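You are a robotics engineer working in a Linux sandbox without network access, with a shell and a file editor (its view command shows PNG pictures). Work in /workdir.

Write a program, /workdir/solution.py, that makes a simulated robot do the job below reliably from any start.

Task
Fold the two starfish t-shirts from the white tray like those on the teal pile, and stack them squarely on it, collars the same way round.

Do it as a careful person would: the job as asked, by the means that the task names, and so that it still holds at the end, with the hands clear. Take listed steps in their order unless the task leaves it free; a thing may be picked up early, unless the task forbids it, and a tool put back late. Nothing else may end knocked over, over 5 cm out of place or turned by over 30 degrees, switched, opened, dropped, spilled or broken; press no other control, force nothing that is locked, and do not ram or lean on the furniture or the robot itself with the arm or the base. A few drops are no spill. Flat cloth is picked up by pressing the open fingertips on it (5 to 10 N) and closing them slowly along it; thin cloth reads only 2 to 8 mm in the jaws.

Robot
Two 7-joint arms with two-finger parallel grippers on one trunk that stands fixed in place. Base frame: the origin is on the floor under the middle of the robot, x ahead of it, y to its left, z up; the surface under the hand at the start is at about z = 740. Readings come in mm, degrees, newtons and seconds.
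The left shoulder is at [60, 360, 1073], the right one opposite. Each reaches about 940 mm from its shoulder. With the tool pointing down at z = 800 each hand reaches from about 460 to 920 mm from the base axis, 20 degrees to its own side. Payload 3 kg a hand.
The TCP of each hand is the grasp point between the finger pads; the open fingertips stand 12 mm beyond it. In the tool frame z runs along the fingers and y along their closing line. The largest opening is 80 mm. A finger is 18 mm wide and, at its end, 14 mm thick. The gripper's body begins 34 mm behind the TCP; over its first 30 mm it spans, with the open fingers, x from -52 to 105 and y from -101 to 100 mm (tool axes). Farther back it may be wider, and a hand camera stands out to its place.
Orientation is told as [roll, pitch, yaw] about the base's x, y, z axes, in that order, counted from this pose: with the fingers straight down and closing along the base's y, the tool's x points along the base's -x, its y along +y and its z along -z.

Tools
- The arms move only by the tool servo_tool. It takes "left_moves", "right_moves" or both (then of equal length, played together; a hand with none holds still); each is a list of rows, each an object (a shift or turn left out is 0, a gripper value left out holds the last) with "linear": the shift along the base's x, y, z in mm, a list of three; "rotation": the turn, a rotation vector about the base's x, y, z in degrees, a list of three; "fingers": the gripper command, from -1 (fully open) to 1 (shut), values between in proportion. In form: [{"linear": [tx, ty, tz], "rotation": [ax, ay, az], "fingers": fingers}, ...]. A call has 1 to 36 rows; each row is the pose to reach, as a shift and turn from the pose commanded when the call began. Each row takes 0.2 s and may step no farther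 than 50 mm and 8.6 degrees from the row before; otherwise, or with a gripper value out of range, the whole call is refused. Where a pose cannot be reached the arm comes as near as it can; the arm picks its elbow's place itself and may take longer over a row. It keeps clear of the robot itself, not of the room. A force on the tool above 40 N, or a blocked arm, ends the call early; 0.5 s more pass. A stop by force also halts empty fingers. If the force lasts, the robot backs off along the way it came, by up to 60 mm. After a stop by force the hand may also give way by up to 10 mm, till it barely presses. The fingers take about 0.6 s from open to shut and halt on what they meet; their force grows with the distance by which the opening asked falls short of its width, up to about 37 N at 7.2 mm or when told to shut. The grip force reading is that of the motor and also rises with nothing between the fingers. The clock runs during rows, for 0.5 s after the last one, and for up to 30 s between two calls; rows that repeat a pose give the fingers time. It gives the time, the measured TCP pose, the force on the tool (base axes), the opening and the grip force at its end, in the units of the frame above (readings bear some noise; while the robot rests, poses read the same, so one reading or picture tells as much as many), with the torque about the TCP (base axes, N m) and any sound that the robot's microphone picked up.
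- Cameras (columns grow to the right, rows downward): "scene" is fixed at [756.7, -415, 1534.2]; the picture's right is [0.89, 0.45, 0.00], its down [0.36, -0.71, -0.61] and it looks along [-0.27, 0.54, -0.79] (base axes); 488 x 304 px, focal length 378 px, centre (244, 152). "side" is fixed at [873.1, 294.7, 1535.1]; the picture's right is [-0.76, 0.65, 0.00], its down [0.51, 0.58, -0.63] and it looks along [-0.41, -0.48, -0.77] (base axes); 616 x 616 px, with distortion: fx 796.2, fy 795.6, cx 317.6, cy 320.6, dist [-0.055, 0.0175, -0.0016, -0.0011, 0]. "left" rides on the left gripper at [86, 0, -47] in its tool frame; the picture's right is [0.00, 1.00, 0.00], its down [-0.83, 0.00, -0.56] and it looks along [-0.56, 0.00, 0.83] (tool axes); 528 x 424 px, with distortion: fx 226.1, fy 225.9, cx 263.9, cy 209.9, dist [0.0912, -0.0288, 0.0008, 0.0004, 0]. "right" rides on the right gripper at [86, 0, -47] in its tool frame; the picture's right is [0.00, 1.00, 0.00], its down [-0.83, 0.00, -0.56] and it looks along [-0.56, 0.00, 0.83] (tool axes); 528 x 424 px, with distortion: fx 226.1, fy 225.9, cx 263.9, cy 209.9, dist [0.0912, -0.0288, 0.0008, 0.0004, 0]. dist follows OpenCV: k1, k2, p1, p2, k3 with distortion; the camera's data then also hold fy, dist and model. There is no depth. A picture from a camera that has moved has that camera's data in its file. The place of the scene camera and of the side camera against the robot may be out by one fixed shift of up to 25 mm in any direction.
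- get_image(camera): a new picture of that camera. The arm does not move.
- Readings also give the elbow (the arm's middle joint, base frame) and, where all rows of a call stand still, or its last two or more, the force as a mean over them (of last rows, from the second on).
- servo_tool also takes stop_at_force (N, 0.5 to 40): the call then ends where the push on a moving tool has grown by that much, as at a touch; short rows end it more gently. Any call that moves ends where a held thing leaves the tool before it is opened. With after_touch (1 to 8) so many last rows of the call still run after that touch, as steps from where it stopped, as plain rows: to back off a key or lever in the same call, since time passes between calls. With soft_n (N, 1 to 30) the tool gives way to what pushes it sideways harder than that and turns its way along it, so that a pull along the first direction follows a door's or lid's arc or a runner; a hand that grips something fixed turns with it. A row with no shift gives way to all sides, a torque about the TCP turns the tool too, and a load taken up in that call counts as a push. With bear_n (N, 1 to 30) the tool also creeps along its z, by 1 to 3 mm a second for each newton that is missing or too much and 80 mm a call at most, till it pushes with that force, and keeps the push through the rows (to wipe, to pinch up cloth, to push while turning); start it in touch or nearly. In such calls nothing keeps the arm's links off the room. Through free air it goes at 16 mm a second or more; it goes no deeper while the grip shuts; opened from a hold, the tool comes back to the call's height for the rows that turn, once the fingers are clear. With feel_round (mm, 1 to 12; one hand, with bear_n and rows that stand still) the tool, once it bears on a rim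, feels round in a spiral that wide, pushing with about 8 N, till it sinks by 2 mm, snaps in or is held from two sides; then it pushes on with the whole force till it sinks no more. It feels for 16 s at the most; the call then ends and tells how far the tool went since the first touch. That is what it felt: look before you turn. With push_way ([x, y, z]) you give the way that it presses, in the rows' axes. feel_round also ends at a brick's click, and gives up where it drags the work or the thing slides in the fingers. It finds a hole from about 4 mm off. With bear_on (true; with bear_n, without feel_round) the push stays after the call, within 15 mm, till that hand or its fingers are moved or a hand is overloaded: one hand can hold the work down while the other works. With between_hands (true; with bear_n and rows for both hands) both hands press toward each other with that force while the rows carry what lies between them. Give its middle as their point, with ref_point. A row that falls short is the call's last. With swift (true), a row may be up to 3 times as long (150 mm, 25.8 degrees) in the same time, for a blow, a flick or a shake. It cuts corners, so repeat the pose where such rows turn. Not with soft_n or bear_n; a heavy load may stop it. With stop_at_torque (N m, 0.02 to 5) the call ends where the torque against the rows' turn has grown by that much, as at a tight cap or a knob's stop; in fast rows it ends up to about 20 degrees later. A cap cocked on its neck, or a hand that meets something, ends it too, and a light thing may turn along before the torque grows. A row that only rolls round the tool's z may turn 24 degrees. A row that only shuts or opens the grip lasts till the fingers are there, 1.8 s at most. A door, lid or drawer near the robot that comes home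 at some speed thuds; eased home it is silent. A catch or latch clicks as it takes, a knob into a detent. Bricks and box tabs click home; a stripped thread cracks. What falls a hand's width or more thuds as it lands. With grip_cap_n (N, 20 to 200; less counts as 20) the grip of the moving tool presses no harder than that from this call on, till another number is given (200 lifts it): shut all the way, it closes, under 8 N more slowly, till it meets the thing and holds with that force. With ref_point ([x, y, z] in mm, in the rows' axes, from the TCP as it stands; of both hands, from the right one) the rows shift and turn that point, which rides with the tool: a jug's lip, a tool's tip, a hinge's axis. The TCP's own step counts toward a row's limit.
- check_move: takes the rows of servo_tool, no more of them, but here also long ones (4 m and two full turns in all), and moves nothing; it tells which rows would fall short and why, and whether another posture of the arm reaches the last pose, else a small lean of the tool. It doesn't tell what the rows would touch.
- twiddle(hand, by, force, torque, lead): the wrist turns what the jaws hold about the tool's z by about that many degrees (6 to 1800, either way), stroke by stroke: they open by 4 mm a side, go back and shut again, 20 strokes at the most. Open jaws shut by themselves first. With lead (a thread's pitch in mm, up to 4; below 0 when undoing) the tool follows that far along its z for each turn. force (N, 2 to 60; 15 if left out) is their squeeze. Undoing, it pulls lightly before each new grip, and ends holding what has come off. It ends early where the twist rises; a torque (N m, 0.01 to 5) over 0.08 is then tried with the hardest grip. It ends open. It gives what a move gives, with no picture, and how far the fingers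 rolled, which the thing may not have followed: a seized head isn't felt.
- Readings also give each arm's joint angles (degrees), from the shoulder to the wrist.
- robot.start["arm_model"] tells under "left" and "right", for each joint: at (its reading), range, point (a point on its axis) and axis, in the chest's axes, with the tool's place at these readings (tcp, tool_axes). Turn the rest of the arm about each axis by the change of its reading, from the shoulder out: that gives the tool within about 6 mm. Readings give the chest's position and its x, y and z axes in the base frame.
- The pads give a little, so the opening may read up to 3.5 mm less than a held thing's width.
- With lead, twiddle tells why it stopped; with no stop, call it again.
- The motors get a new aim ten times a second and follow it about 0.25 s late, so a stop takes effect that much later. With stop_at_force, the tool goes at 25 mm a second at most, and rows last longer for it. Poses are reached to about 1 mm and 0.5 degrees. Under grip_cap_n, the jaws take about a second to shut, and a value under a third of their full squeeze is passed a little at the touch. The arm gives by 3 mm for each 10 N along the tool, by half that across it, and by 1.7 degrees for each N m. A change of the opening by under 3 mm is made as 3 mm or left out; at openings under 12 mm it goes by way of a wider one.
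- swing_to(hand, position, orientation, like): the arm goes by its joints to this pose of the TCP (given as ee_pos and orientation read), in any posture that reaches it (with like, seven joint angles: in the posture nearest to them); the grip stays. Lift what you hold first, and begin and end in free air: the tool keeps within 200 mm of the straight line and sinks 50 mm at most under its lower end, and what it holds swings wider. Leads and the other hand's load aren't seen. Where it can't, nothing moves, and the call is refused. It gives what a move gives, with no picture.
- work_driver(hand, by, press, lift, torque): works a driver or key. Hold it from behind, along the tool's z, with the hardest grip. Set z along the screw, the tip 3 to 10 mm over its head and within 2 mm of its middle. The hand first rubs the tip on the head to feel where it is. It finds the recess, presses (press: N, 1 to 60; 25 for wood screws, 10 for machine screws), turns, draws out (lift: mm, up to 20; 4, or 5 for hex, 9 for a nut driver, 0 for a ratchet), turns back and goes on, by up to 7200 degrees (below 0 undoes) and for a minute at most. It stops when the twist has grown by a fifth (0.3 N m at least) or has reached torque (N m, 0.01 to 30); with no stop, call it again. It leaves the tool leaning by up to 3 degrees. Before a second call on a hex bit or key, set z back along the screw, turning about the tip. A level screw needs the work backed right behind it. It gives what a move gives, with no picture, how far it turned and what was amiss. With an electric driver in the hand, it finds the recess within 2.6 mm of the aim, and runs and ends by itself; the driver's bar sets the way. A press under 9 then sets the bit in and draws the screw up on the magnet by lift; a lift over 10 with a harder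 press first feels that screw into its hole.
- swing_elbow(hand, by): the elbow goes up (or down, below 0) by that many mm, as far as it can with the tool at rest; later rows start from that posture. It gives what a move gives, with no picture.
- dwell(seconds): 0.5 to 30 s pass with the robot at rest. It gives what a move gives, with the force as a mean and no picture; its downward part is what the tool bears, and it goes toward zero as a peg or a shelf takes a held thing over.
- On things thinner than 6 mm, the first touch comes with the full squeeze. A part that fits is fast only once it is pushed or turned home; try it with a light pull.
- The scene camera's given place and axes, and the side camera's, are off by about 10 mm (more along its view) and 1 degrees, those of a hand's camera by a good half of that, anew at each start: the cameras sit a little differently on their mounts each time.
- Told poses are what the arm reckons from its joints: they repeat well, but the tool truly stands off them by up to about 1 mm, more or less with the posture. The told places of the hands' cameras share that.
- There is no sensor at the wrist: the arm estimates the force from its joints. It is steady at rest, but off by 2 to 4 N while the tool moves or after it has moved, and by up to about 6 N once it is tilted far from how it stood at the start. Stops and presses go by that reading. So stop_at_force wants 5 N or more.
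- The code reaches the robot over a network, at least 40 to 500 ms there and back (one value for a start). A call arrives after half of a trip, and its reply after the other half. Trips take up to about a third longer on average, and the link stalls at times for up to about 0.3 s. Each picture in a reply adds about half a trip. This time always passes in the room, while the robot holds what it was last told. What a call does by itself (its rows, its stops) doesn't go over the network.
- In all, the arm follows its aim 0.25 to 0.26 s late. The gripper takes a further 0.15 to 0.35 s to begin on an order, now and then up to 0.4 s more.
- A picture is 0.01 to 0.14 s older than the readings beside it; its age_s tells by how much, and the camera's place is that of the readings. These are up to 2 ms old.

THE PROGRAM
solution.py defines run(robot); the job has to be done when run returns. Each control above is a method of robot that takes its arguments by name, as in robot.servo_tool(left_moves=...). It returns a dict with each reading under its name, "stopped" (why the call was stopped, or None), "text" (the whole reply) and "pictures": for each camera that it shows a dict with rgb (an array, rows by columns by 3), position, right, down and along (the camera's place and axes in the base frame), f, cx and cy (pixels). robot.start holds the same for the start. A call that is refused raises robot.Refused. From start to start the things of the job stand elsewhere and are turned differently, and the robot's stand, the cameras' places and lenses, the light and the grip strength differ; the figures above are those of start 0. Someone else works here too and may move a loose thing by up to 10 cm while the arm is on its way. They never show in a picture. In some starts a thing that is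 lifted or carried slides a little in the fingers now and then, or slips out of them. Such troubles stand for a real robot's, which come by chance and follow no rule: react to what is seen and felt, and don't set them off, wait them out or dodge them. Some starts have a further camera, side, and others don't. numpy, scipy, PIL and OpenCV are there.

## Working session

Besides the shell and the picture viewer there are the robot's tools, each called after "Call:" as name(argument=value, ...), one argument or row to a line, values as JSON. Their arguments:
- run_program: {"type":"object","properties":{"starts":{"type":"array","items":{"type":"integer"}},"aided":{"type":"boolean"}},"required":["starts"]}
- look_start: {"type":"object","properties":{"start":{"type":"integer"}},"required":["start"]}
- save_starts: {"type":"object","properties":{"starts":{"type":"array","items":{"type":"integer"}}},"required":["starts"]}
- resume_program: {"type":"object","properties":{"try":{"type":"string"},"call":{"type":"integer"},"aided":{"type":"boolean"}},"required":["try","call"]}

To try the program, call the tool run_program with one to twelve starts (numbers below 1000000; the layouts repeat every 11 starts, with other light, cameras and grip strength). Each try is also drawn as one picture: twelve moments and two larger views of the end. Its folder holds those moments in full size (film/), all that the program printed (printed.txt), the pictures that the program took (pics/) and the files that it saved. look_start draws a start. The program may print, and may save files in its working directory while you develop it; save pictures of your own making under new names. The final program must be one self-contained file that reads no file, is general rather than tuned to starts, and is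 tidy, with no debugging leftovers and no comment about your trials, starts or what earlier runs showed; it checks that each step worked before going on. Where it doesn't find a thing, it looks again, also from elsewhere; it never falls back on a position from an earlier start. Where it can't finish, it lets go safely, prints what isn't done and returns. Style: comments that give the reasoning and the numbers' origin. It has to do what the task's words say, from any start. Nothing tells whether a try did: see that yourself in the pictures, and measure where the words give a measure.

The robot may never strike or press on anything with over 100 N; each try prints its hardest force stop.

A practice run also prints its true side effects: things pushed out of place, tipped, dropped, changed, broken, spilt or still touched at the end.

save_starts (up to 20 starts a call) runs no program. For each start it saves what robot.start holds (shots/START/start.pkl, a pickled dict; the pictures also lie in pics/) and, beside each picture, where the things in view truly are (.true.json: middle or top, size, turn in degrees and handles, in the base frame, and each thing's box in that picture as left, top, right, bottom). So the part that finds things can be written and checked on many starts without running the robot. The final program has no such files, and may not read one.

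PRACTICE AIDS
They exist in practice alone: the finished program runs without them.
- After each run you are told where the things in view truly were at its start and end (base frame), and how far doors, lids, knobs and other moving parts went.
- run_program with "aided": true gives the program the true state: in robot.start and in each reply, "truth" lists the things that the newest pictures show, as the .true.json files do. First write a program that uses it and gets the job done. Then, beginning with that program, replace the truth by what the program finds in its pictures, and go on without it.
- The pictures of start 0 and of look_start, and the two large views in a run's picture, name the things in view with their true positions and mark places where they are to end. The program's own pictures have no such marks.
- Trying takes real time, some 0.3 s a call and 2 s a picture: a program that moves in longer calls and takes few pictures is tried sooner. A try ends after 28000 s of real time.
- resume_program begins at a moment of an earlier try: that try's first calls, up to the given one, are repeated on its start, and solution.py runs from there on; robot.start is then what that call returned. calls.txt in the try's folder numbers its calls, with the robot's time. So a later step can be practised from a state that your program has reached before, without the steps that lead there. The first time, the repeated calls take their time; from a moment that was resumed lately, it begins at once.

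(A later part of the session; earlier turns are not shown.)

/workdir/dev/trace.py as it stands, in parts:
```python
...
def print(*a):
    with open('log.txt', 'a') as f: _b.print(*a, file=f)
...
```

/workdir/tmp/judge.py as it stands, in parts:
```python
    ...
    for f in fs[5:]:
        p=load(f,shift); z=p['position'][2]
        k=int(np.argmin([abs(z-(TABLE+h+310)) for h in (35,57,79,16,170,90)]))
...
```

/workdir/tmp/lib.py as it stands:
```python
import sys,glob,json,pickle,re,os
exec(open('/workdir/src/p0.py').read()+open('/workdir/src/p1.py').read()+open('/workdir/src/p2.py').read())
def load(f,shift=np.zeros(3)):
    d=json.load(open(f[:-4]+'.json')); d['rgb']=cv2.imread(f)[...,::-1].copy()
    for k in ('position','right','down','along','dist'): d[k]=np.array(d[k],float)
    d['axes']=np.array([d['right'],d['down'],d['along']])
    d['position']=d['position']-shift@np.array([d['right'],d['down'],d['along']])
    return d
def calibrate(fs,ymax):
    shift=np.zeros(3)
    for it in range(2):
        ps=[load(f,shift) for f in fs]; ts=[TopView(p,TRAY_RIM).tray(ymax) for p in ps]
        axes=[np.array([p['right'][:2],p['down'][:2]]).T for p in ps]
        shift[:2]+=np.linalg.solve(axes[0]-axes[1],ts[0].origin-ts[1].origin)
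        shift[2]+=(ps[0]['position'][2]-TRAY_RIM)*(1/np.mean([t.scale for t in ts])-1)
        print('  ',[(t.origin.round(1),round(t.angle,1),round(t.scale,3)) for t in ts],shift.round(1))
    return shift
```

View /workdir/tmp/j0.png

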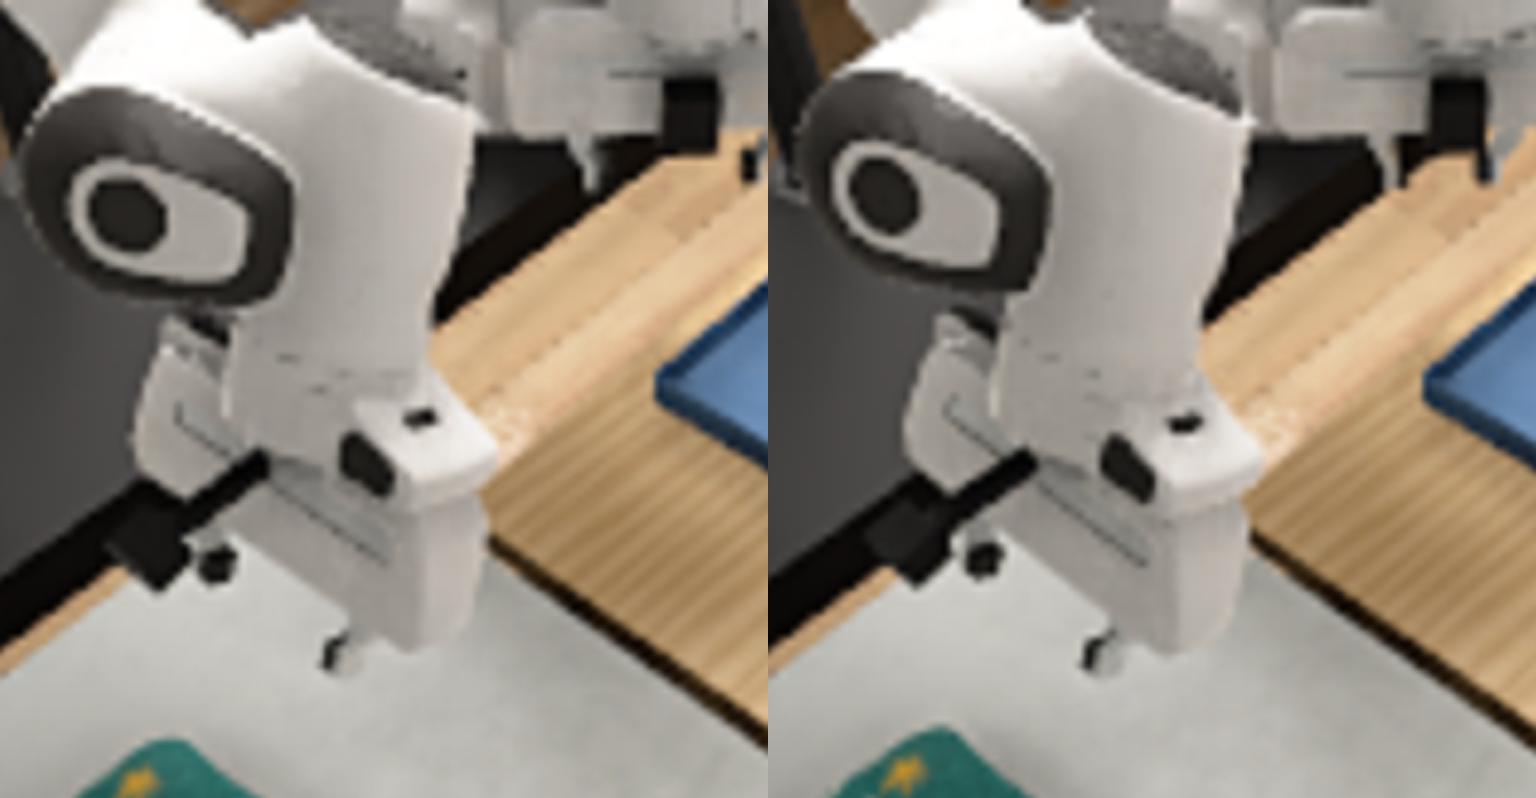

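View /workdir/tmp/j1.png

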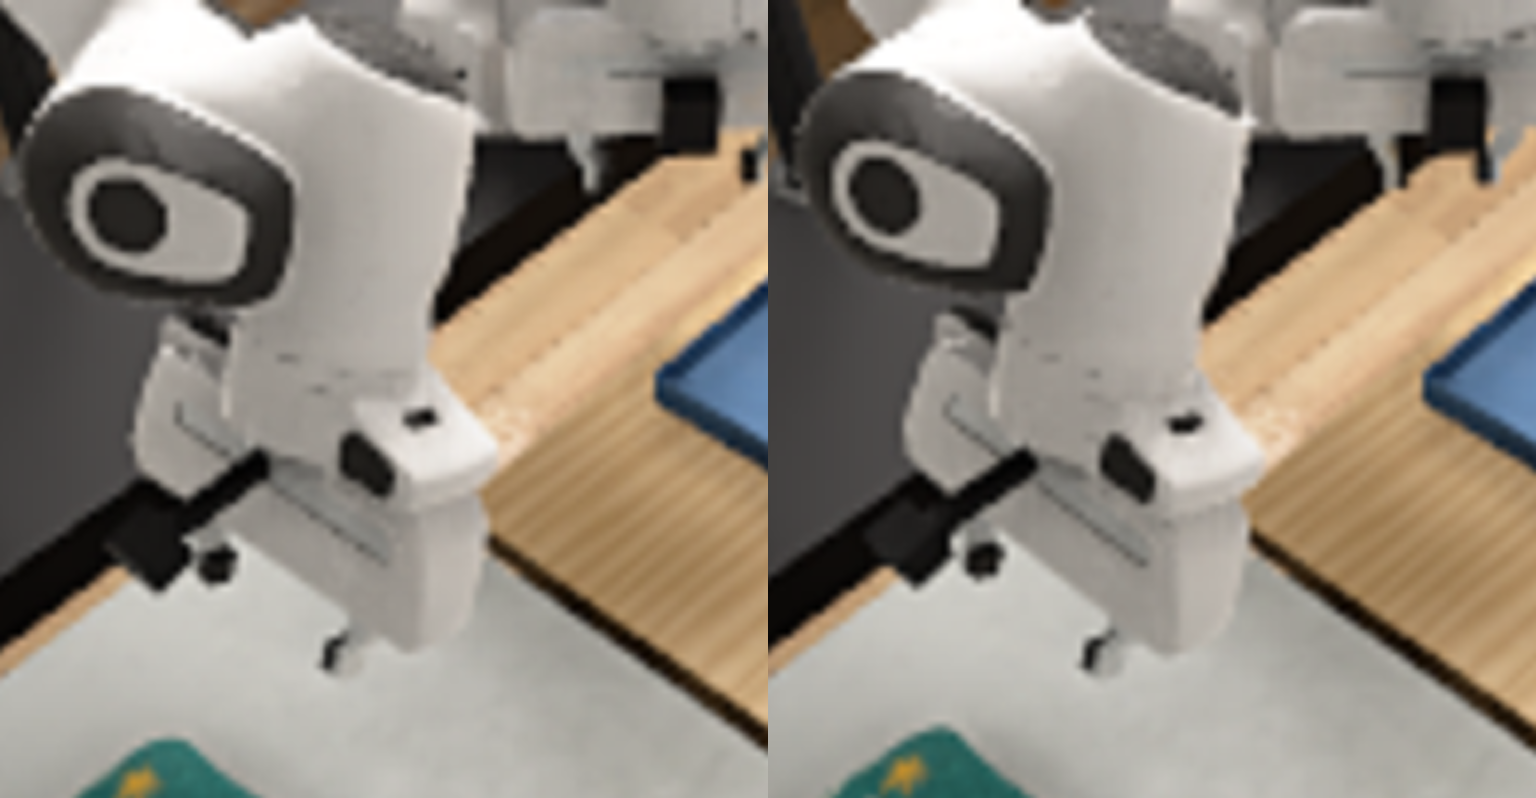

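View /workdir/tmp/j2.png

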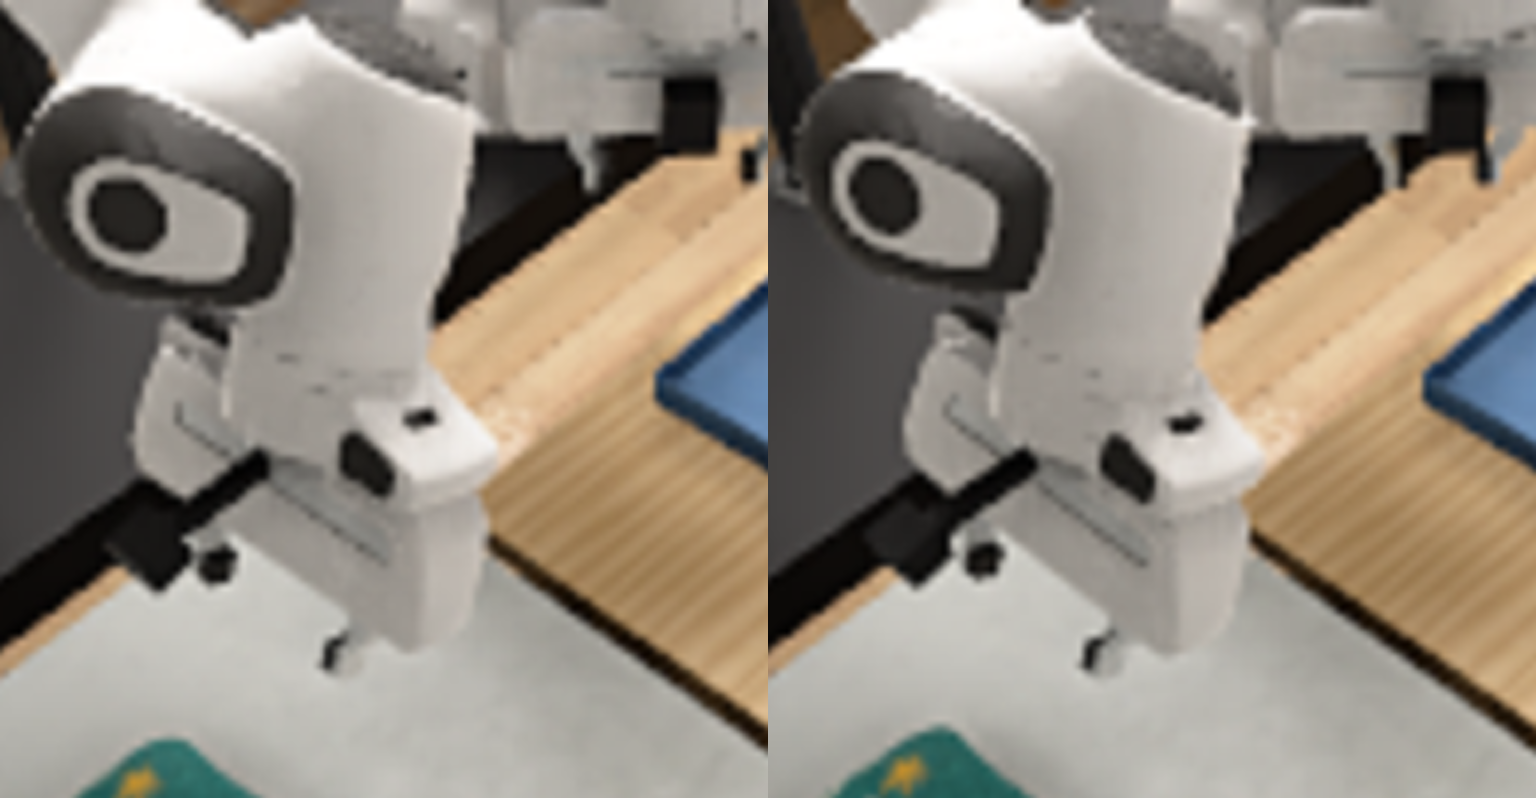

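```bash
cd /workdir; sed -i "s/p=load(f,shift); z=p\['position'\]\[2\]/p=load(f,shift); z=json.load(open(f[:-4]+'.json'))['position'][2]/" tmp/judge.py; python3 - <<'E'
import json,glob
for s in (102,104):
    fs=sorted(glob.glob(f'/workdir/runs/037_start{s}/pics/*_right.json'))
    print([round(json.load(open(f))['position'][2]) for f in fs])
E
rm -f tmp/a.png; for k in 0 1 2; do python3 tmp/judge.py 037 $((4*k)) $((4*k+4)) && mv tmp/a.png tmp/j$k.png; done
```

```text
[1086, 1220, 1221, 1221, 1220, 1221, 1221, 1197, 1195, 1196, 1221, 1140, 1220, 1220, 1220, 1219, 1220, 1219, 1066, 1066, 1085, 976, 1086, 1068, 1107, 1107, 1005, 1107, 1195, 1195, 1194, 1220, 1141, 1220, 1219, 1221, 1219, 1219, 1220, 1066, 1067, 1107, 949, 1107, 1066, 1130, 1130, 1005, 1130, 1198, 1220, 1130]
[1063, 1220, 1221, 1221, 1220, 1221, 1218, 1195, 1195, 1198, 1198, 1220, 1140, 1221, 1216, 1219, 1220, 1141, 1221, 1215, 1219, 1220, 1141, 1220, 1220, 1141, 1220, 1221, 1219, 1220, 1220, 1221, 1220, 1067, 1067, 1085, 976, 1086, 1068, 1107, 1107, 1005, 1107, 1195, 1195, 1220, 1141, 1220, 1221, 1221, 1221, 1220, 1220, 1221, 1221, 1220, 1220, 1221, 1066, 1066, 1107, 950, 1108, 1066, 1129, 1130, 1005, 1130, 1196, 1220, 1130]
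100 laid 199x189 off20 collar 4 side 12 end 9 turn 3 fill 0.95 | 100 pushed 197x192 off19 collar 6 side 9 end 7 turn 3 fill 0.94 | 100 laid 185x179 off15 collar -4 side 5 end 4 turn 0 fill 0.97 | 100 end 188x183 off14 collar -4 side 3 end 5 turn 0 fill 0.96 | 
101 laid 180x193 off12 collar 0 side 0 end 11 turn 3 fill 0.94 | 101 pushed 181x192 off12 collar 2 side -0 end 11 turn 3 fill 0.95 | 101 laid 184x187 off9 collar 4 side 2 end 6 turn 1 fill 0.96 | 101 end 183x187 off9 collar 2 side 2 end 5 turn 1 fill 0.96 | 
102 laid 179x184 off11 collar -2 side 3 end 5 turn 3 fill 0.96 | 102 pushed 179x189 off10 collar -2 side 4 end 7 turn 3 fill 0.96 | 102 laid 176x180 off12 collar -2 side 1 end 6 turn 1 fill 0.96 | 102 end 178x178 off13 collar -2 side 2 end 6 turn 1 fill 0.96 | 
103 laid 185x193 off18 collar 0 side 6 end 8 turn 3 fill 0.97 | 103 pushed 185x194 off18 collar 2 side 5 end 7 turn 3 fill 0.97 | 103 laid 184x184 off9 collar -4 side 2 end 12 turn -1 fill 0.95 | 103 end 187x187 off8 collar -2 side 3 end 13 turn -1 fill 0.94 | 
104 laid 186x191 off10 collar 2 side 2 end 8 turn -0 fill 0.96 | 104 pushed 188x193 off9 collar 0 side 3 end 9 turn -0 fill 0.96 | 104 laid 178x181 off11 collar -8 side 3 end 4 turn -0 fill 0.98 | 104 end 179x185 off9 collar -8 side 3 end 5 turn -0 fill 0.97 | 
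105 laid 180x192 off6 collar -6 side 2 end 9 turn -0 fill 0.96 | 105 pushed 181x195 off5 collar -6 side 3 end 9 turn -0 fill 0.97 | 105 laid 179x178 off13 collar -12 side 6 end 5 turn 2 fill 0.97 | 105 end 180x180 off13 collar -10 side 4 end 4 turn 2 fill 0.97 | 
106 laid 182x196 off4 collar 14 side 3 end 5 turn -0 fill 0.97 | 106 pushed 184x198 off5 collar 18 side 4 end 4 turn -0 fill 0.97 | 106 laid 181x180 off11 collar -4 side 3 end 7 turn 1 fill 0.97 | 106 end 183x181 off11 collar -4 side 2 end 6 turn 1 fill 0.96 | 
107 laid 189x192 off8 collar -4 side 3 end 7 turn 1 fill 0.96 | 107 pushed 191x193 off8 collar -4 side 3 end 7 turn 1 fill 0.96 | 107 laid 182x186 off13 collar 10 side 5 end 6 turn -0 fill 0.97 | 107 end 183x187 off12 collar 12 side 4 end 4 turn -0 fill 0.97 | 
108 laid 182x203 off5 collar 6 side 4 end 7 turn 0 fill 0.97 | 108 pushed 188x205 off6 collar 4 side 3 end 9 turn 0 fill 0.96 | 108 laid 196x186 off11 collar 6 side 4 end 7 turn -1 fill 0.94 | 108 end 197x188 off11 collar 8 side 4 end 6 turn -1 fill 0.94 | 
109 laid 173x192 off15 collar -12 side 1 end 9 turn 2 fill 0.96 | 109 pushed 175x191 off15 collar -14 side 2 end 7 turn 2 fill 0.96 | 109 laid 179x186 off17 collar 8 side 3 end 8 turn 3 fill 0.96 | 109 end 180x187 off16 collar 8 side 2 end 9 turn 3 fill 0.96 | 
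110 laid 190x194 off7 collar 12 side 6 end 11 turn -1 fill 0.93 | 110 pushed 191x195 off7 collar 10 side 8 end 11 turn -1 fill 0.94 | 110 laid 184x180 off14 collar 6 side 2 end 6 turn -2 fill 0.97 | 110 end 185x183 off12 collar 6 side 3 end 7 turn -2 fill 0.97 | 
111 laid 188x192 off8 collar -4 side 2 end 5 turn 1 fill 0.96 | 111 pushed 191x192 off9 collar -8 side 3 end 5 turn 1 fill 0.96 | 111 laid 192x186 off13 collar -2 side 6 end 8 turn -2 fill 0.95 | 111 end 192x186 off13 collar -2 side 6 end 7 turn -2 fill 0.95 | 
```

```bash
cd /workdir; cmp solution.py tmp/final_A.py && echo same; wc solution.py; ls tmp/j*.png; ls -d */ ; ls tries 2>/dev/null | tail -20
```

```text
same
 1267  8421 66829 solution.py
tmp/j0.png
tmp/j1.png
tmp/j2.png
__pycache__/
dev/
pics/
runs/
shots/
src/
start0/
tmp/
```

View /workdir/tmp/j0.png

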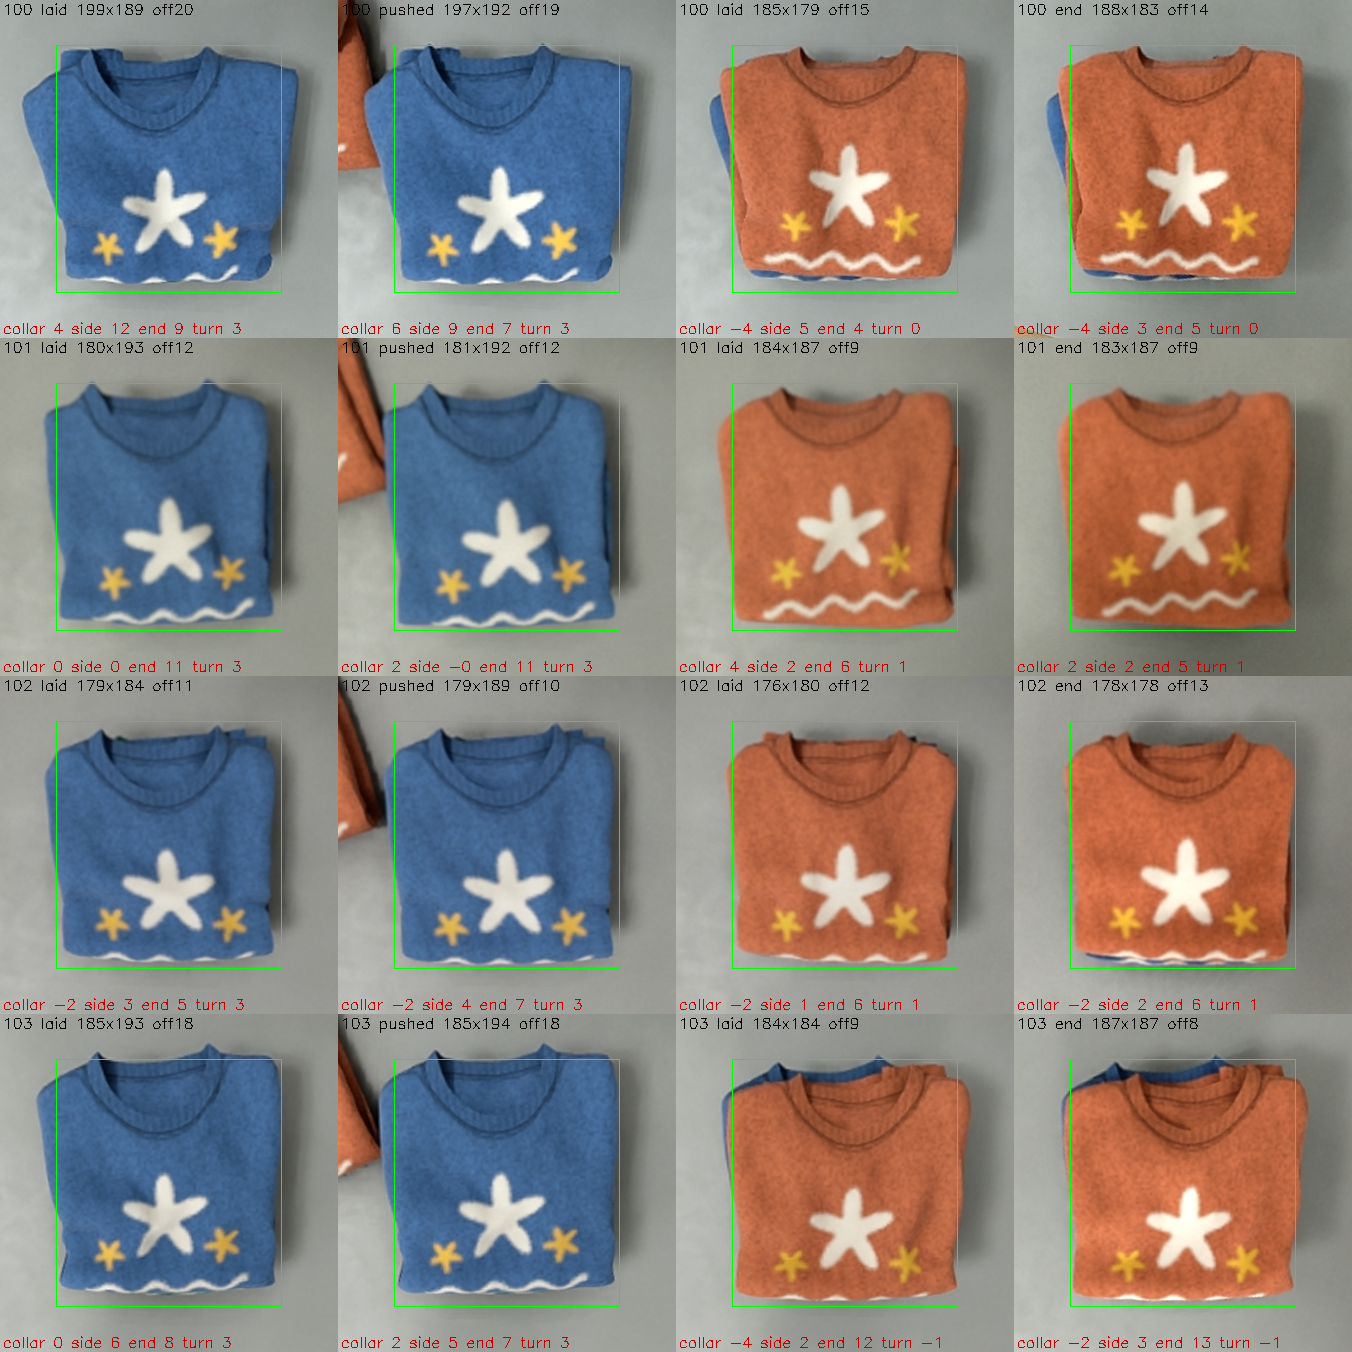

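View /workdir/tmp/j1.png

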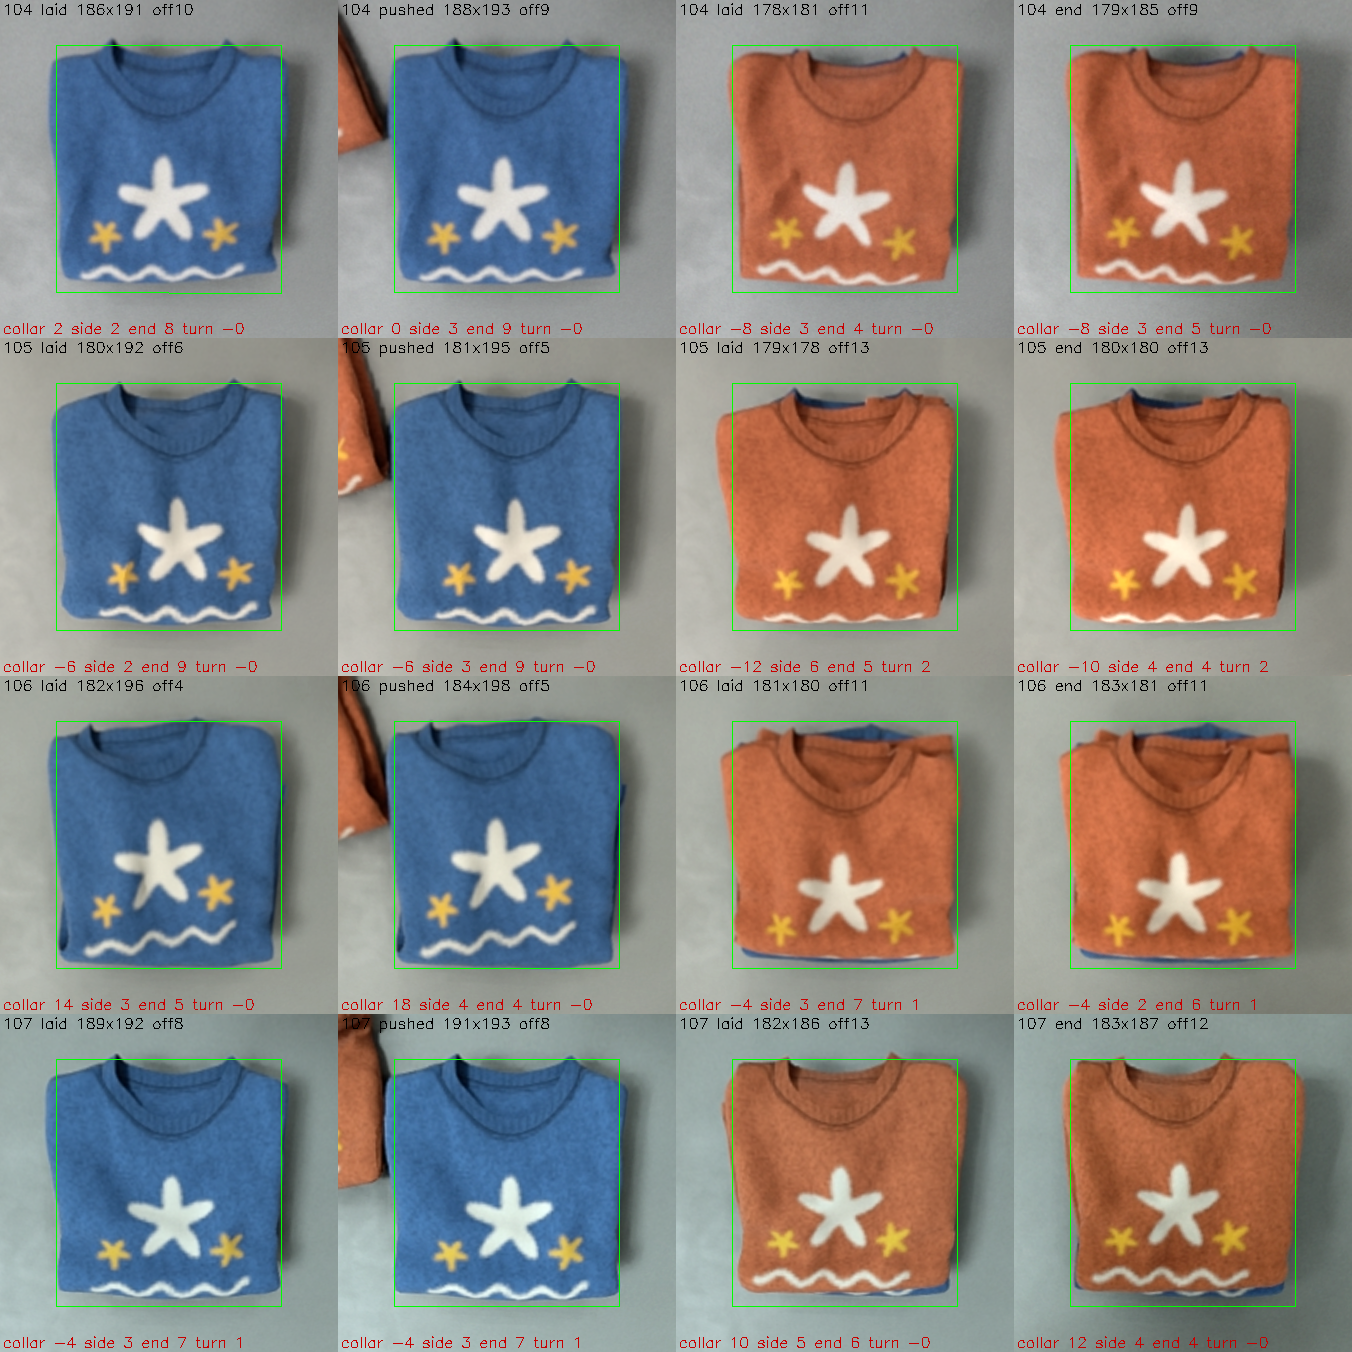

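View /workdir/tmp/j2.png

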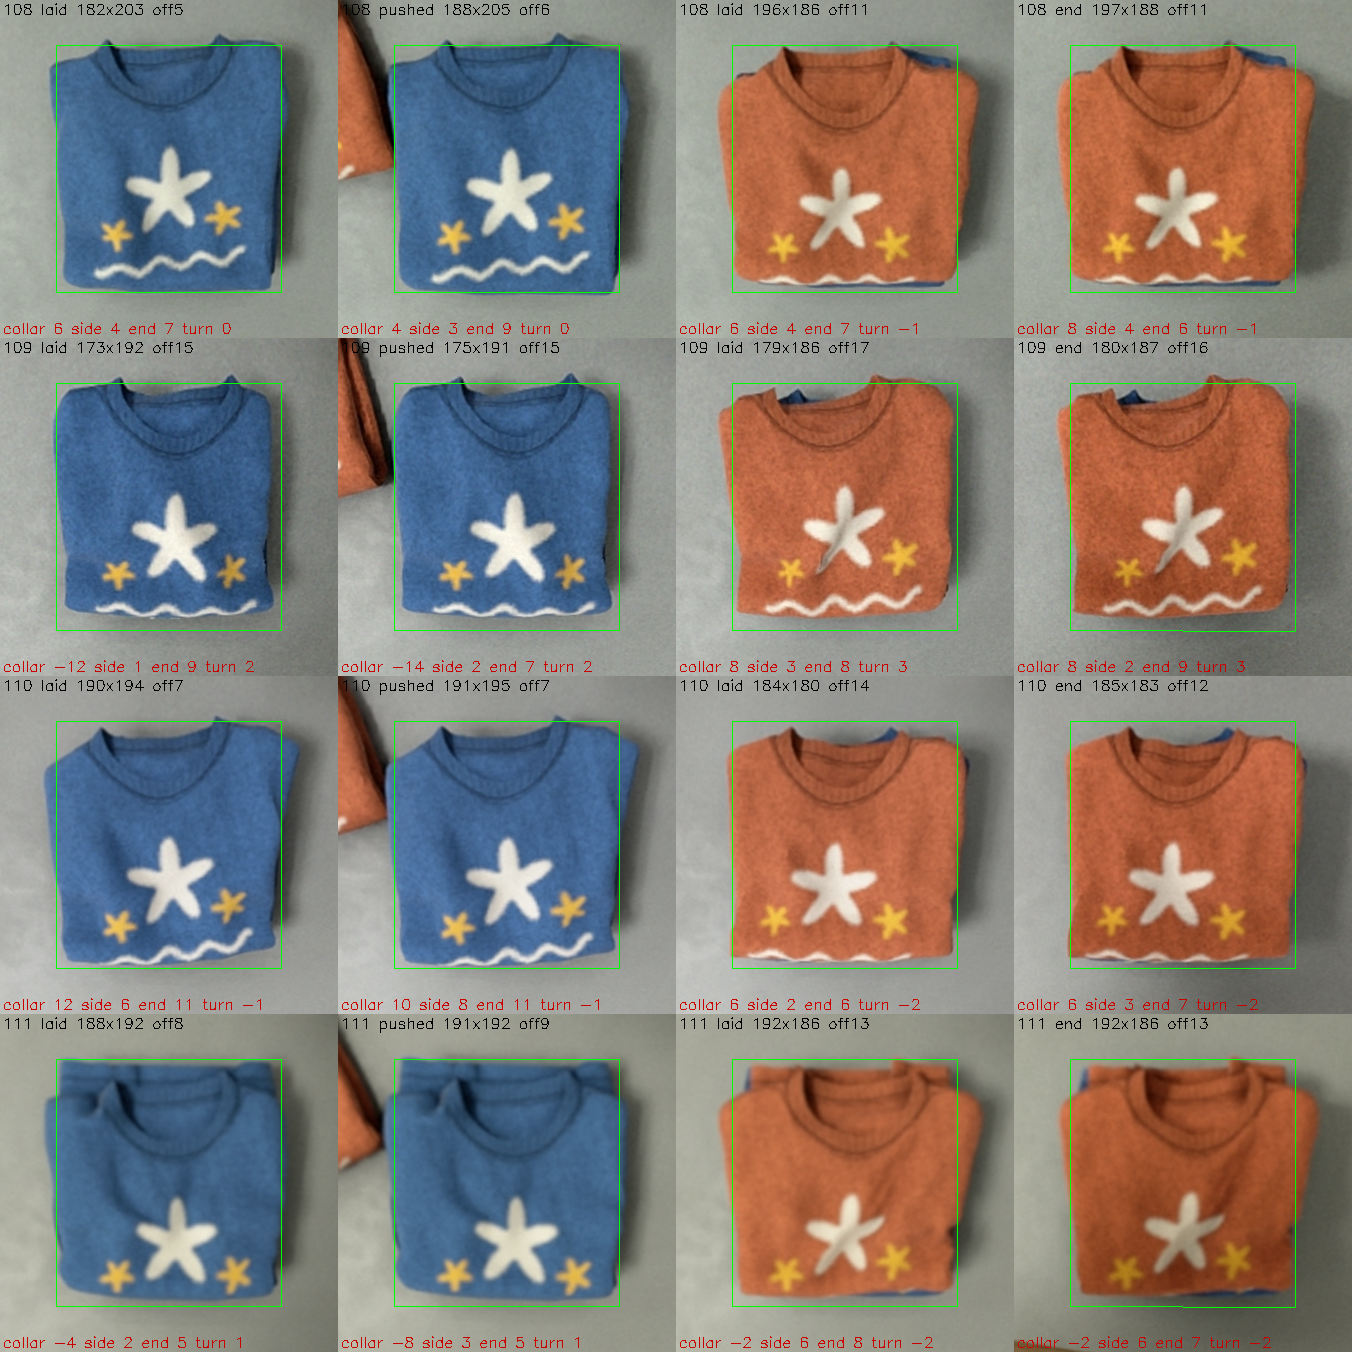

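```bash
cd /workdir; ls runs | tail -16; for d in runs/*037*; do echo $d; ls $d | head -20; done | head -40
```

```text
036_start6
036_start7
036_start8
036_start9
037_start100
037_start101
037_start102
037_start103
037_start104
037_start105
037_start106
037_start107
037_start108
037_start109
037_start110
037_start111
runs/037_start100
calls.txt
film
film.png
pics
printed.txt
solution.py
runs/037_start101
calls.txt
film
film.png
pics
printed.txt
solution.py
runs/037_start102
calls.txt
film
film.png
pics
printed.txt
solution.py
runs/037_start103
calls.txt
film
film.png
pics
printed.txt
solution.py
runs/037_start104
calls.txt
film
film.png
pics
printed.txt
solution.py
runs/037_start105
calls.txt
film
film.png
pics
```

```bash
cd /workdir; sed -n 1,330p solution.py
```

```text
"""Fold the two starfish T-shirts and stack them on the teal pile.

Plan: the tray stands where both arms reach, so it is slid aside and put back last.
Each shirt is shaken out, laid face down by its shoulders, folded at both sides and
then collar over hem, and turned so that its collar points the way of the pile's.
A folded shirt keeps its shape only when it hangs from two hands, and only the right
arm reaches the pile, so the pile is pushed to where both do, and back at the end.
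Everything is found with the right hand's camera, whose place is known best.

Lengths are in mm and angles in degrees, in the base frame.
"""
from contextlib import suppress

import cv2
import numpy as np
from scipy import ndimage
from scipy.interpolate import CubicHermiteSpline
from scipy.optimize import minimize
from scipy.spatial.distance import cdist
from scipy.spatial.transform import Rotation

TABLE = 740.0
HANDS = ("left", "right")


class Setback(Exception):
    """A step didn't work; looking again and redoing it may help."""


class Stuck(Exception):
    """Redoing the step won't help."""


def unit(v):
    v = np.asarray(v, float)
    return v / max(np.linalg.norm(v), 1e-9)


def way(angle):
    """The level unit vector with this heading."""
    return np.array([np.cos(np.radians(angle)), np.sin(np.radians(angle))])


def heading(v):
    return float(np.degrees(np.arctan2(v[1], v[0])))


def wrap(angle, period=360.0):
    return (angle + period / 2) % period - period / 2


def distance(a, b):
    return float(np.linalg.norm(np.asarray(a, float) - b))


class Frame:
    """A frame on the table: coordinates are (across, to the left; along, the heading)."""

    def __init__(self, origin, angle, scale=1.0):
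        self.origin, self.angle, self.scale = np.array(origin, float), wrap(angle), scale
        self.left, self.along = way(angle + 90), way(angle)

    def world(self, points):
        return self.origin + self.scale * np.asarray(points, float) @ np.array([self.left, self.along])

    def local(self, points):
        return (np.asarray(points, float) - self.origin) @ np.array([self.left, self.along]).T / self.scale


# ---------------------------------------------------------------- seeing

CELL = 2.0  # mm per cell of a top view: about one pixel of a hand camera 450 mm up
CORNER, EXTENT = np.array([200.0, -1400.0]), np.array([840.0, 1900.0])  # both tables
TRAY_SIZE, TRAY_RIM = np.array([185.0, 356.0]), TABLE + 45  # between the middles of its walls
PACKET_SIZE = np.array([180.0, 198.0])  # width and length of the folded shirts on the pile


def project(picture, points):
    """Pixels of base-frame points (OpenCV's lens model); far outside if not in view."""
    x, y, depth = np.moveaxis((points - picture["position"]) @ picture["axes"].T, -1, 0)
    x, y = x / np.maximum(depth, 1e-3), y / np.maximum(depth, 1e-3)
    k1, k2, p1, p2, k3 = picture.get("dist", np.zeros(5))
    r2 = np.minimum(x * x + y * y, 2.6)  # beyond the picture's corners the polynomial turns back
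    gain = 1 + k1 * r2 + k2 * r2 ** 2 + k3 * r2 ** 3
    u = x * gain + 2 * p1 * x * y + p2 * (r2 + 2 * x * x)
    v = y * gain + p1 * (r2 + 2 * y * y) + 2 * p2 * x * y
    pixels = [picture["f"] * u + picture["cx"], picture.get("fy", picture["f"]) * v + picture["cy"]]
    return np.clip(np.stack(pixels, -1), -1e4, 1e4).astype(np.float32)


def disc(radius):
    size = 2 * round(radius / CELL) + 1
    return cv2.getStructuringElement(cv2.MORPH_ELLIPSE, (size, size))


def sample(top_view, points):
    """A map's values at points of the table."""
    cells = (np.asarray(points, float) - CORNER) / CELL
    return ndimage.map_coordinates(top_view, cells.reshape(-1, 2).T, order=1, mode="nearest").reshape(cells.shape[:-1])


def thin_lines(brightness):
    """By what fraction each cell is brighter than its surroundings, whatever the light."""
    light = np.log(brightness)
    return cv2.GaussianBlur(light, (0, 0), 0.8) - cv2.GaussianBlur(light, (0, 0), 3)


class TopView:
    """A picture redrawn as a map of the level plane at one height, with the table as white."""

    def __init__(self, picture, height):
        x, y = np.meshgrid(*[np.arange(c, c + e, CELL) for c, e in zip(CORNER, EXTENT)], indexing="ij")
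        self.y = y
        pixels = project(picture, np.stack([x, y, np.full_like(x, height)], -1))
        rows, columns = picture["rgb"].shape[:2]
        self.seen = ((pixels > 2) & (pixels < [columns - 3, rows - 3])).all(-1)
        # The offset keeps the colour ratios of dark, grainy pixels near grey.
        rgb = cv2.remap(picture["rgb"], pixels, None, cv2.INTER_LINEAR).astype(np.float32) + 4
        grey = self.seen & (rgb.max(-1) < 1.25 * rgb.min(-1)) & (rgb.min(-1) > 50)
        self.rgb = rgb / (np.median(rgb[grey], axis=0) if grey.any() else 128.0)

    def mask(self, colour):
        """Each threshold lies about midway between the thing's ratio and its nearest rival's."""
        r, g, b = np.moveaxis(self.rgb, -1, 0)
        return self.seen & {
            "blue": (b > 1.45 * r) & (b > 1.2 * g) & (b > 0.2),
            "orange": (r > 1.6 * g) & (r > 2 * b) & (r > 0.3),
            "teal": (g > 1.4 * r) & (g > 0.92 * b) & (g > 0.2),
            "wood": (r > 1.25 * b) & (r < 1.45 * g) & (r > 0.6),
        }[colour]

    def patch(self, colour, y_max, convex=False):
        """The largest patch of this colour to the right of y_max, or None.

        A folded shirt is taken as convex, since its print reaches to its very edge.
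        """
        dyed = self.mask(colour) & (self.y < y_max)
        whole = cv2.morphologyEx(ndimage.median_filter(dyed.astype(np.uint8), 3), cv2.MORPH_CLOSE, disc(6))
        labels, count = ndimage.label(ndimage.binary_fill_holes(whole))
        sizes = np.bincount(labels.ravel(), minlength=2)[1:]
        if sizes.max() * CELL ** 2 < 4000:  # a fifth of a crumpled shirt
            return None
        mask = (labels == 1 + sizes.argmax()).astype(np.uint8)
        if convex:
            cv2.fillConvexPoly(mask, cv2.convexHull(cv2.findNonZero(mask)), 1)
        inner, mask = cv2.erode(mask, disc(12 if convex else 4)) > 0, mask > 0
        # Unlike table that shows through a hole, the white and yellow print is bright in green.
        printed = inner & ~dyed & (self.rgb[..., 1] > 1.4 * np.median(self.rgb[..., 1][mask]))
        return Patch(self, mask, printed)

    def table_edge(self):
        """The y at which the grey table ends and the wooden one begins, or None."""
        band = slice(*((np.array([400, 750]) - CORNER[0]) / CELL).astype(int))
        wooden = np.flatnonzero(self.mask("wood")[band].mean(0) > 0.5)
        return self.y[0, wooden[0]] - 15 if len(wooden) > 10 else None  # a 15 mm gap parts them

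    def tray(self, y_max):
        """The tray's frame or None, from its rim: a thin bright line in a view of the rim's height."""
        ridge = np.clip(thin_lines(self.rgb.min(-1)), 0, 0.1)
        cloth = cv2.dilate((self.mask("blue") | self.mask("orange")).astype(np.uint8), disc(8)) > 0
        ridge *= ndimage.binary_erosion(self.seen, iterations=8) & (self.y < y_max) & ~cloth & ~self.mask("wood")
        corners = np.array([(1, 1), (-1, 1), (-1, -1), (1, -1), (1, 1)]) * TRAY_SIZE / 2
        rim = np.array([np.linspace(a, b, 60)[5:-5] for a, b in zip(corners, corners[1:])])
        coarse = cv2.resize(cv2.dilate(ridge, disc(2)), None, fx=0.5, fy=0.5, interpolation=cv2.INTER_AREA)
        guesses = []
        for angle in range(-90, 90, 2):
            stencil = np.zeros((111, 111), np.float32)
            i, j = np.rint(Frame((0, 0), angle).world(rim) / (2 * CELL) + 55).astype(int).reshape(-1, 2).T
            np.add.at(stencil, (i, j), 1)
            score = cv2.filter2D(coarse, -1, stencil, borderType=cv2.BORDER_CONSTANT)
            cell = np.array(np.unravel_index(score.argmax(), score.shape))
            guesses.append((score.max(), *(CORNER + (2 * cell + 0.5) * CELL), angle))
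        smooth = cv2.GaussianBlur(ridge, (0, 0), 1)

        def sides(x):
            return sample(smooth, Frame(x[:2], x[2], x[3] / 100).world(rim)).mean(-1)

        x, y, angle = max(guesses)[1:]
        fits = [climb(lambda x: sides(x).sum(), (*Frame((x, y), angle).world((0, along)), angle, percent), (3, 3, 1, 1))
                for along in (-7, 0, 7) for percent in (98, 102)]
        best = max(fits, key=lambda x: sides(x).sum())
        if np.sort(sides(best))[1] < 0.02:  # any long edge scores on one side; only the tray does on three
            return None
        return Frame(best[:2], wrap(best[2] + 45, 180) - 45, best[3] / 100)  # it is only ever turned to the right


def climb(score, start, steps):
    """The nearest maximum of a score."""
    start = np.array(start, float)
    simplex = np.vstack([start, start + np.diag(steps)])
    options = dict(initial_simplex=simplex, xatol=0.3, fatol=1e-3, maxfev=300)
    return minimize(lambda x: -score(x), start, method="Nelder-Mead", options=options).x


class Patch:
    """A garment's silhouette on the table."""

    def __init__(self, view, mask, printed):
        self.view = view
        self.cut_off = (ndimage.binary_dilation(mask, iterations=2) & ~view.seen).any()
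        self.points = CORNER + CELL * np.argwhere(mask)
        self.print_points = CORNER + CELL * np.argwhere(printed)
        self.middle = self.points.mean(0)
        self.area = len(self.points) * CELL ** 2
        inside, outside = (cv2.distanceTransform(m.astype(np.uint8), cv2.DIST_L2, 5) for m in (mask, ~mask))
        self._depth = CELL * np.where(mask, inside - 0.5, 0.5 - outside)

    def depth(self, points):
        """How far inside the outline points lie; negative outside."""
        return sample(self._depth, points)

    def inset(self, point, depth):
        """The point that lies so deep inside and nearest to the given one."""
        deep = self.points[np.abs(self.depth(self.points) - depth) < CELL]
        if len(deep) == 0:
            return self.middle
        return deep[np.linalg.norm(deep - point, axis=1).argmin()]

    def tip(self, direction, around=None):
        """A pinch at the end that sticks out farthest this way: its place and its way inward."""
        points = self.points
        if around is not None:
            points = points[np.linalg.norm(points - self.inset(around, 10), axis=1) < 50]
        reach = points @ direction
        end = points[reach > reach.max() - 5].mean(0)
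        near = self.points[np.linalg.norm(self.points - end, axis=1) < 50]
        inward = unit(near.mean(0) - end)
        return self.inset(end + 18 * inward, 13), inward

    def sides(self, frame, places):
        """The right and the left side, across this frame, at each of these places along it."""
        x, y = frame.local(self.points).T
        bands = [x[np.abs(y - place) < 5] for place in places]
        return np.array([(band.min(), band.max()) if len(band) else (0, 0) for band in bands])

    def ends(self, frame, places):
        """The near and the far end, along this frame, at each of these places across it."""
        return -self.sides(Frame(frame.origin, frame.angle + 90), places)[:, ::-1]

    def midline(self, frame, places):
        """The frame, moved to the line midway between the two sides: they need not be parallel."""
        slope, offset = np.polyfit(places, self.sides(frame, places).mean(1), 1)
        return Frame(frame.world((offset, 0)), frame.angle + np.degrees(np.arctan(slope)))


class Packet:
    """A folded shirt, print up. Its frame is at its middle and heads toward the collar."""

    def __init__(self, patch):
        # The starfish lies toward the folded edge, which tells the collar's end of the box.
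        self.printed = len(patch.print_points) * CELL ** 2 > 1000
        toward_collar = heading(patch.middle - patch.print_points.mean(0)) if self.printed else 0.0
        box_angle = cv2.minAreaRect(patch.points.astype(np.float32))[2]
        frame = Frame(patch.middle, toward_collar + wrap(box_angle - toward_collar, 90))
        cuts = np.linspace(*np.percentile(frame.local(patch.points)[:, 1], [12, 75]), 9)
        frame = patch.midline(frame, cuts)
        x, y = frame.local(patch.points).T
        fold = np.median(patch.ends(frame, np.linspace(-0.3, 0.3, 7) * np.ptp(x))[:, 0])
        collar = np.percentile(y, 99.7)
        self.frame = Frame(frame.world((0, (fold + collar) / 2)), frame.angle)
        self.width, self.length = np.median(np.ptp(patch.sides(frame, cuts), axis=1)) + CELL, collar - fold + CELL
        self.fill = patch.area / (self.width * self.length)
        self.overhang = np.abs(x).max() - self.width / 2
        self.patch = patch

    def is_neat(self, short_by=0):
        """The task allows 25 mm in size and 15 mm sticking out; some of that is kept for the camera."""
        wider, longer = (self.width, self.length) - PACKET_SIZE
        return (self.fill > 0.915 and self.overhang < 13 and abs(wider) < 21 and -21 - short_by < longer < 21
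                and self.printed and abs(self.frame.local(self.patch.print_points)[:, 0].mean()) < 19)

    def collar(self):
        """How clearly the collar's seam shows, a dark half ellipse that hangs from the end, and how far to the left."""
        dark = np.clip(-thin_lines(self.patch.view.rgb.sum(-1)), -0.03, 0.05)  # lest a crease's shadow outweigh it
        seam = np.array([way(angle) for angle in np.linspace(-162, -18, 41)])
        places = np.array([(x, self.length / 2 + y) for x in range(-44, 45, 2) for y in range(-26, 25, 2)])
        scores = np.max([sample(dark, self.frame.world(places[:, None] + Frame((0, 0), skew).world(seam * (half, 58))[:, ::-1])).mean(-1)
                         for skew in range(-16, 17, 4) for half in (47, 52, 57)], axis=0)
        return scores.max(), places[scores.argmax(), 0]

    def shows_collar(self):
        """In the middle. An open collar scores 0.04 to 0.05; one that is turned back, less or at the side."""
        clearness, aside = self.collar()
        return clearness > 0.034 and abs(aside) < 23

    def sticks_out(self, colour):
        """How far anything stands past the rest of the collar's end, where the hem may show."""
        outline = self.patch.view.patch(colour, self.frame.origin[1] + 200)
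        ends = outline.ends(self.frame, np.linspace(-70, 70, 15))[:, 1]
        return ends.max() - np.median(ends)

    def covers(self, colours):
        """Whether no more than a narrow strip of the shirts below shows beside it."""
        patches = [self.patch.view.patch(colour, self.frame.origin[1] + 200) for colour in colours]
        return all((np.abs(self.frame.local(patch.points)) < PACKET_SIZE / 2 + 25).all() for patch in patches if patch)

    def offset(self, pile):
        """How far its edges are, at worst, from those of the pile."""
        corners = np.array([(1, 1), (-1, 1), (-1, -1), (1, -1)]) / 2
        return np.abs(pile.local(self.frame.world(corners * (self.width, self.length))) - corners * PACKET_SIZE).max()


# ---------------------------------------------------------------- the shirt's pattern

# Half the outline of a shirt lying flat, as (across, up from the hem): hem, armpit, cuff,
# sleeve tip, top of the sleeve, neck and collar.
HALF_OUTLINE = np.array([(145, 0), (145, 224), (186, 219), (227, 290), (155, 339), (58, 373), (46, 383), (15, 370)], float)
OUTLINE = np.vstack([HALF_OUTLINE, HALF_OUTLINE[::-1] * (-1, 1)])
CENTRE, STARFISH = np.array([0.0, 206.0]), np.array([0.0, 240.0])
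# Where the left ones are pinched: 15 mm inside, so that both panels come between the fingers.
PINCH_AT = {"shoulder": (135, 330), "hem": (130, 16), "sleeve": (207, 285)}
CORNER_WAY = {"hem": (1, -1), "sleeve": (1, 0.3)}
EDGE_POINTS = np.vstack([np.linspace(a, b, int(distance(a, b) / 6) + 1, endpoint=False)
                         for a, b in zip(OUTLINE, np.roll(OUTLINE, -1, 0))])


def landmark(name, side):
    return np.array(PINCH_AT[name], float) * (side, 1)


class Fold:
    """A straight crease in the pattern: what lies beyond it is turned over."""

    def __init__(self, angle=0.0, offset=400.0):  # by default, no crease
        self.angle, self.offset, self.normal = angle, offset, way(angle)

    def beyond(self, points):
        return (points - CENTRE) @ self.normal - self.offset

    def apply(self, points):
```

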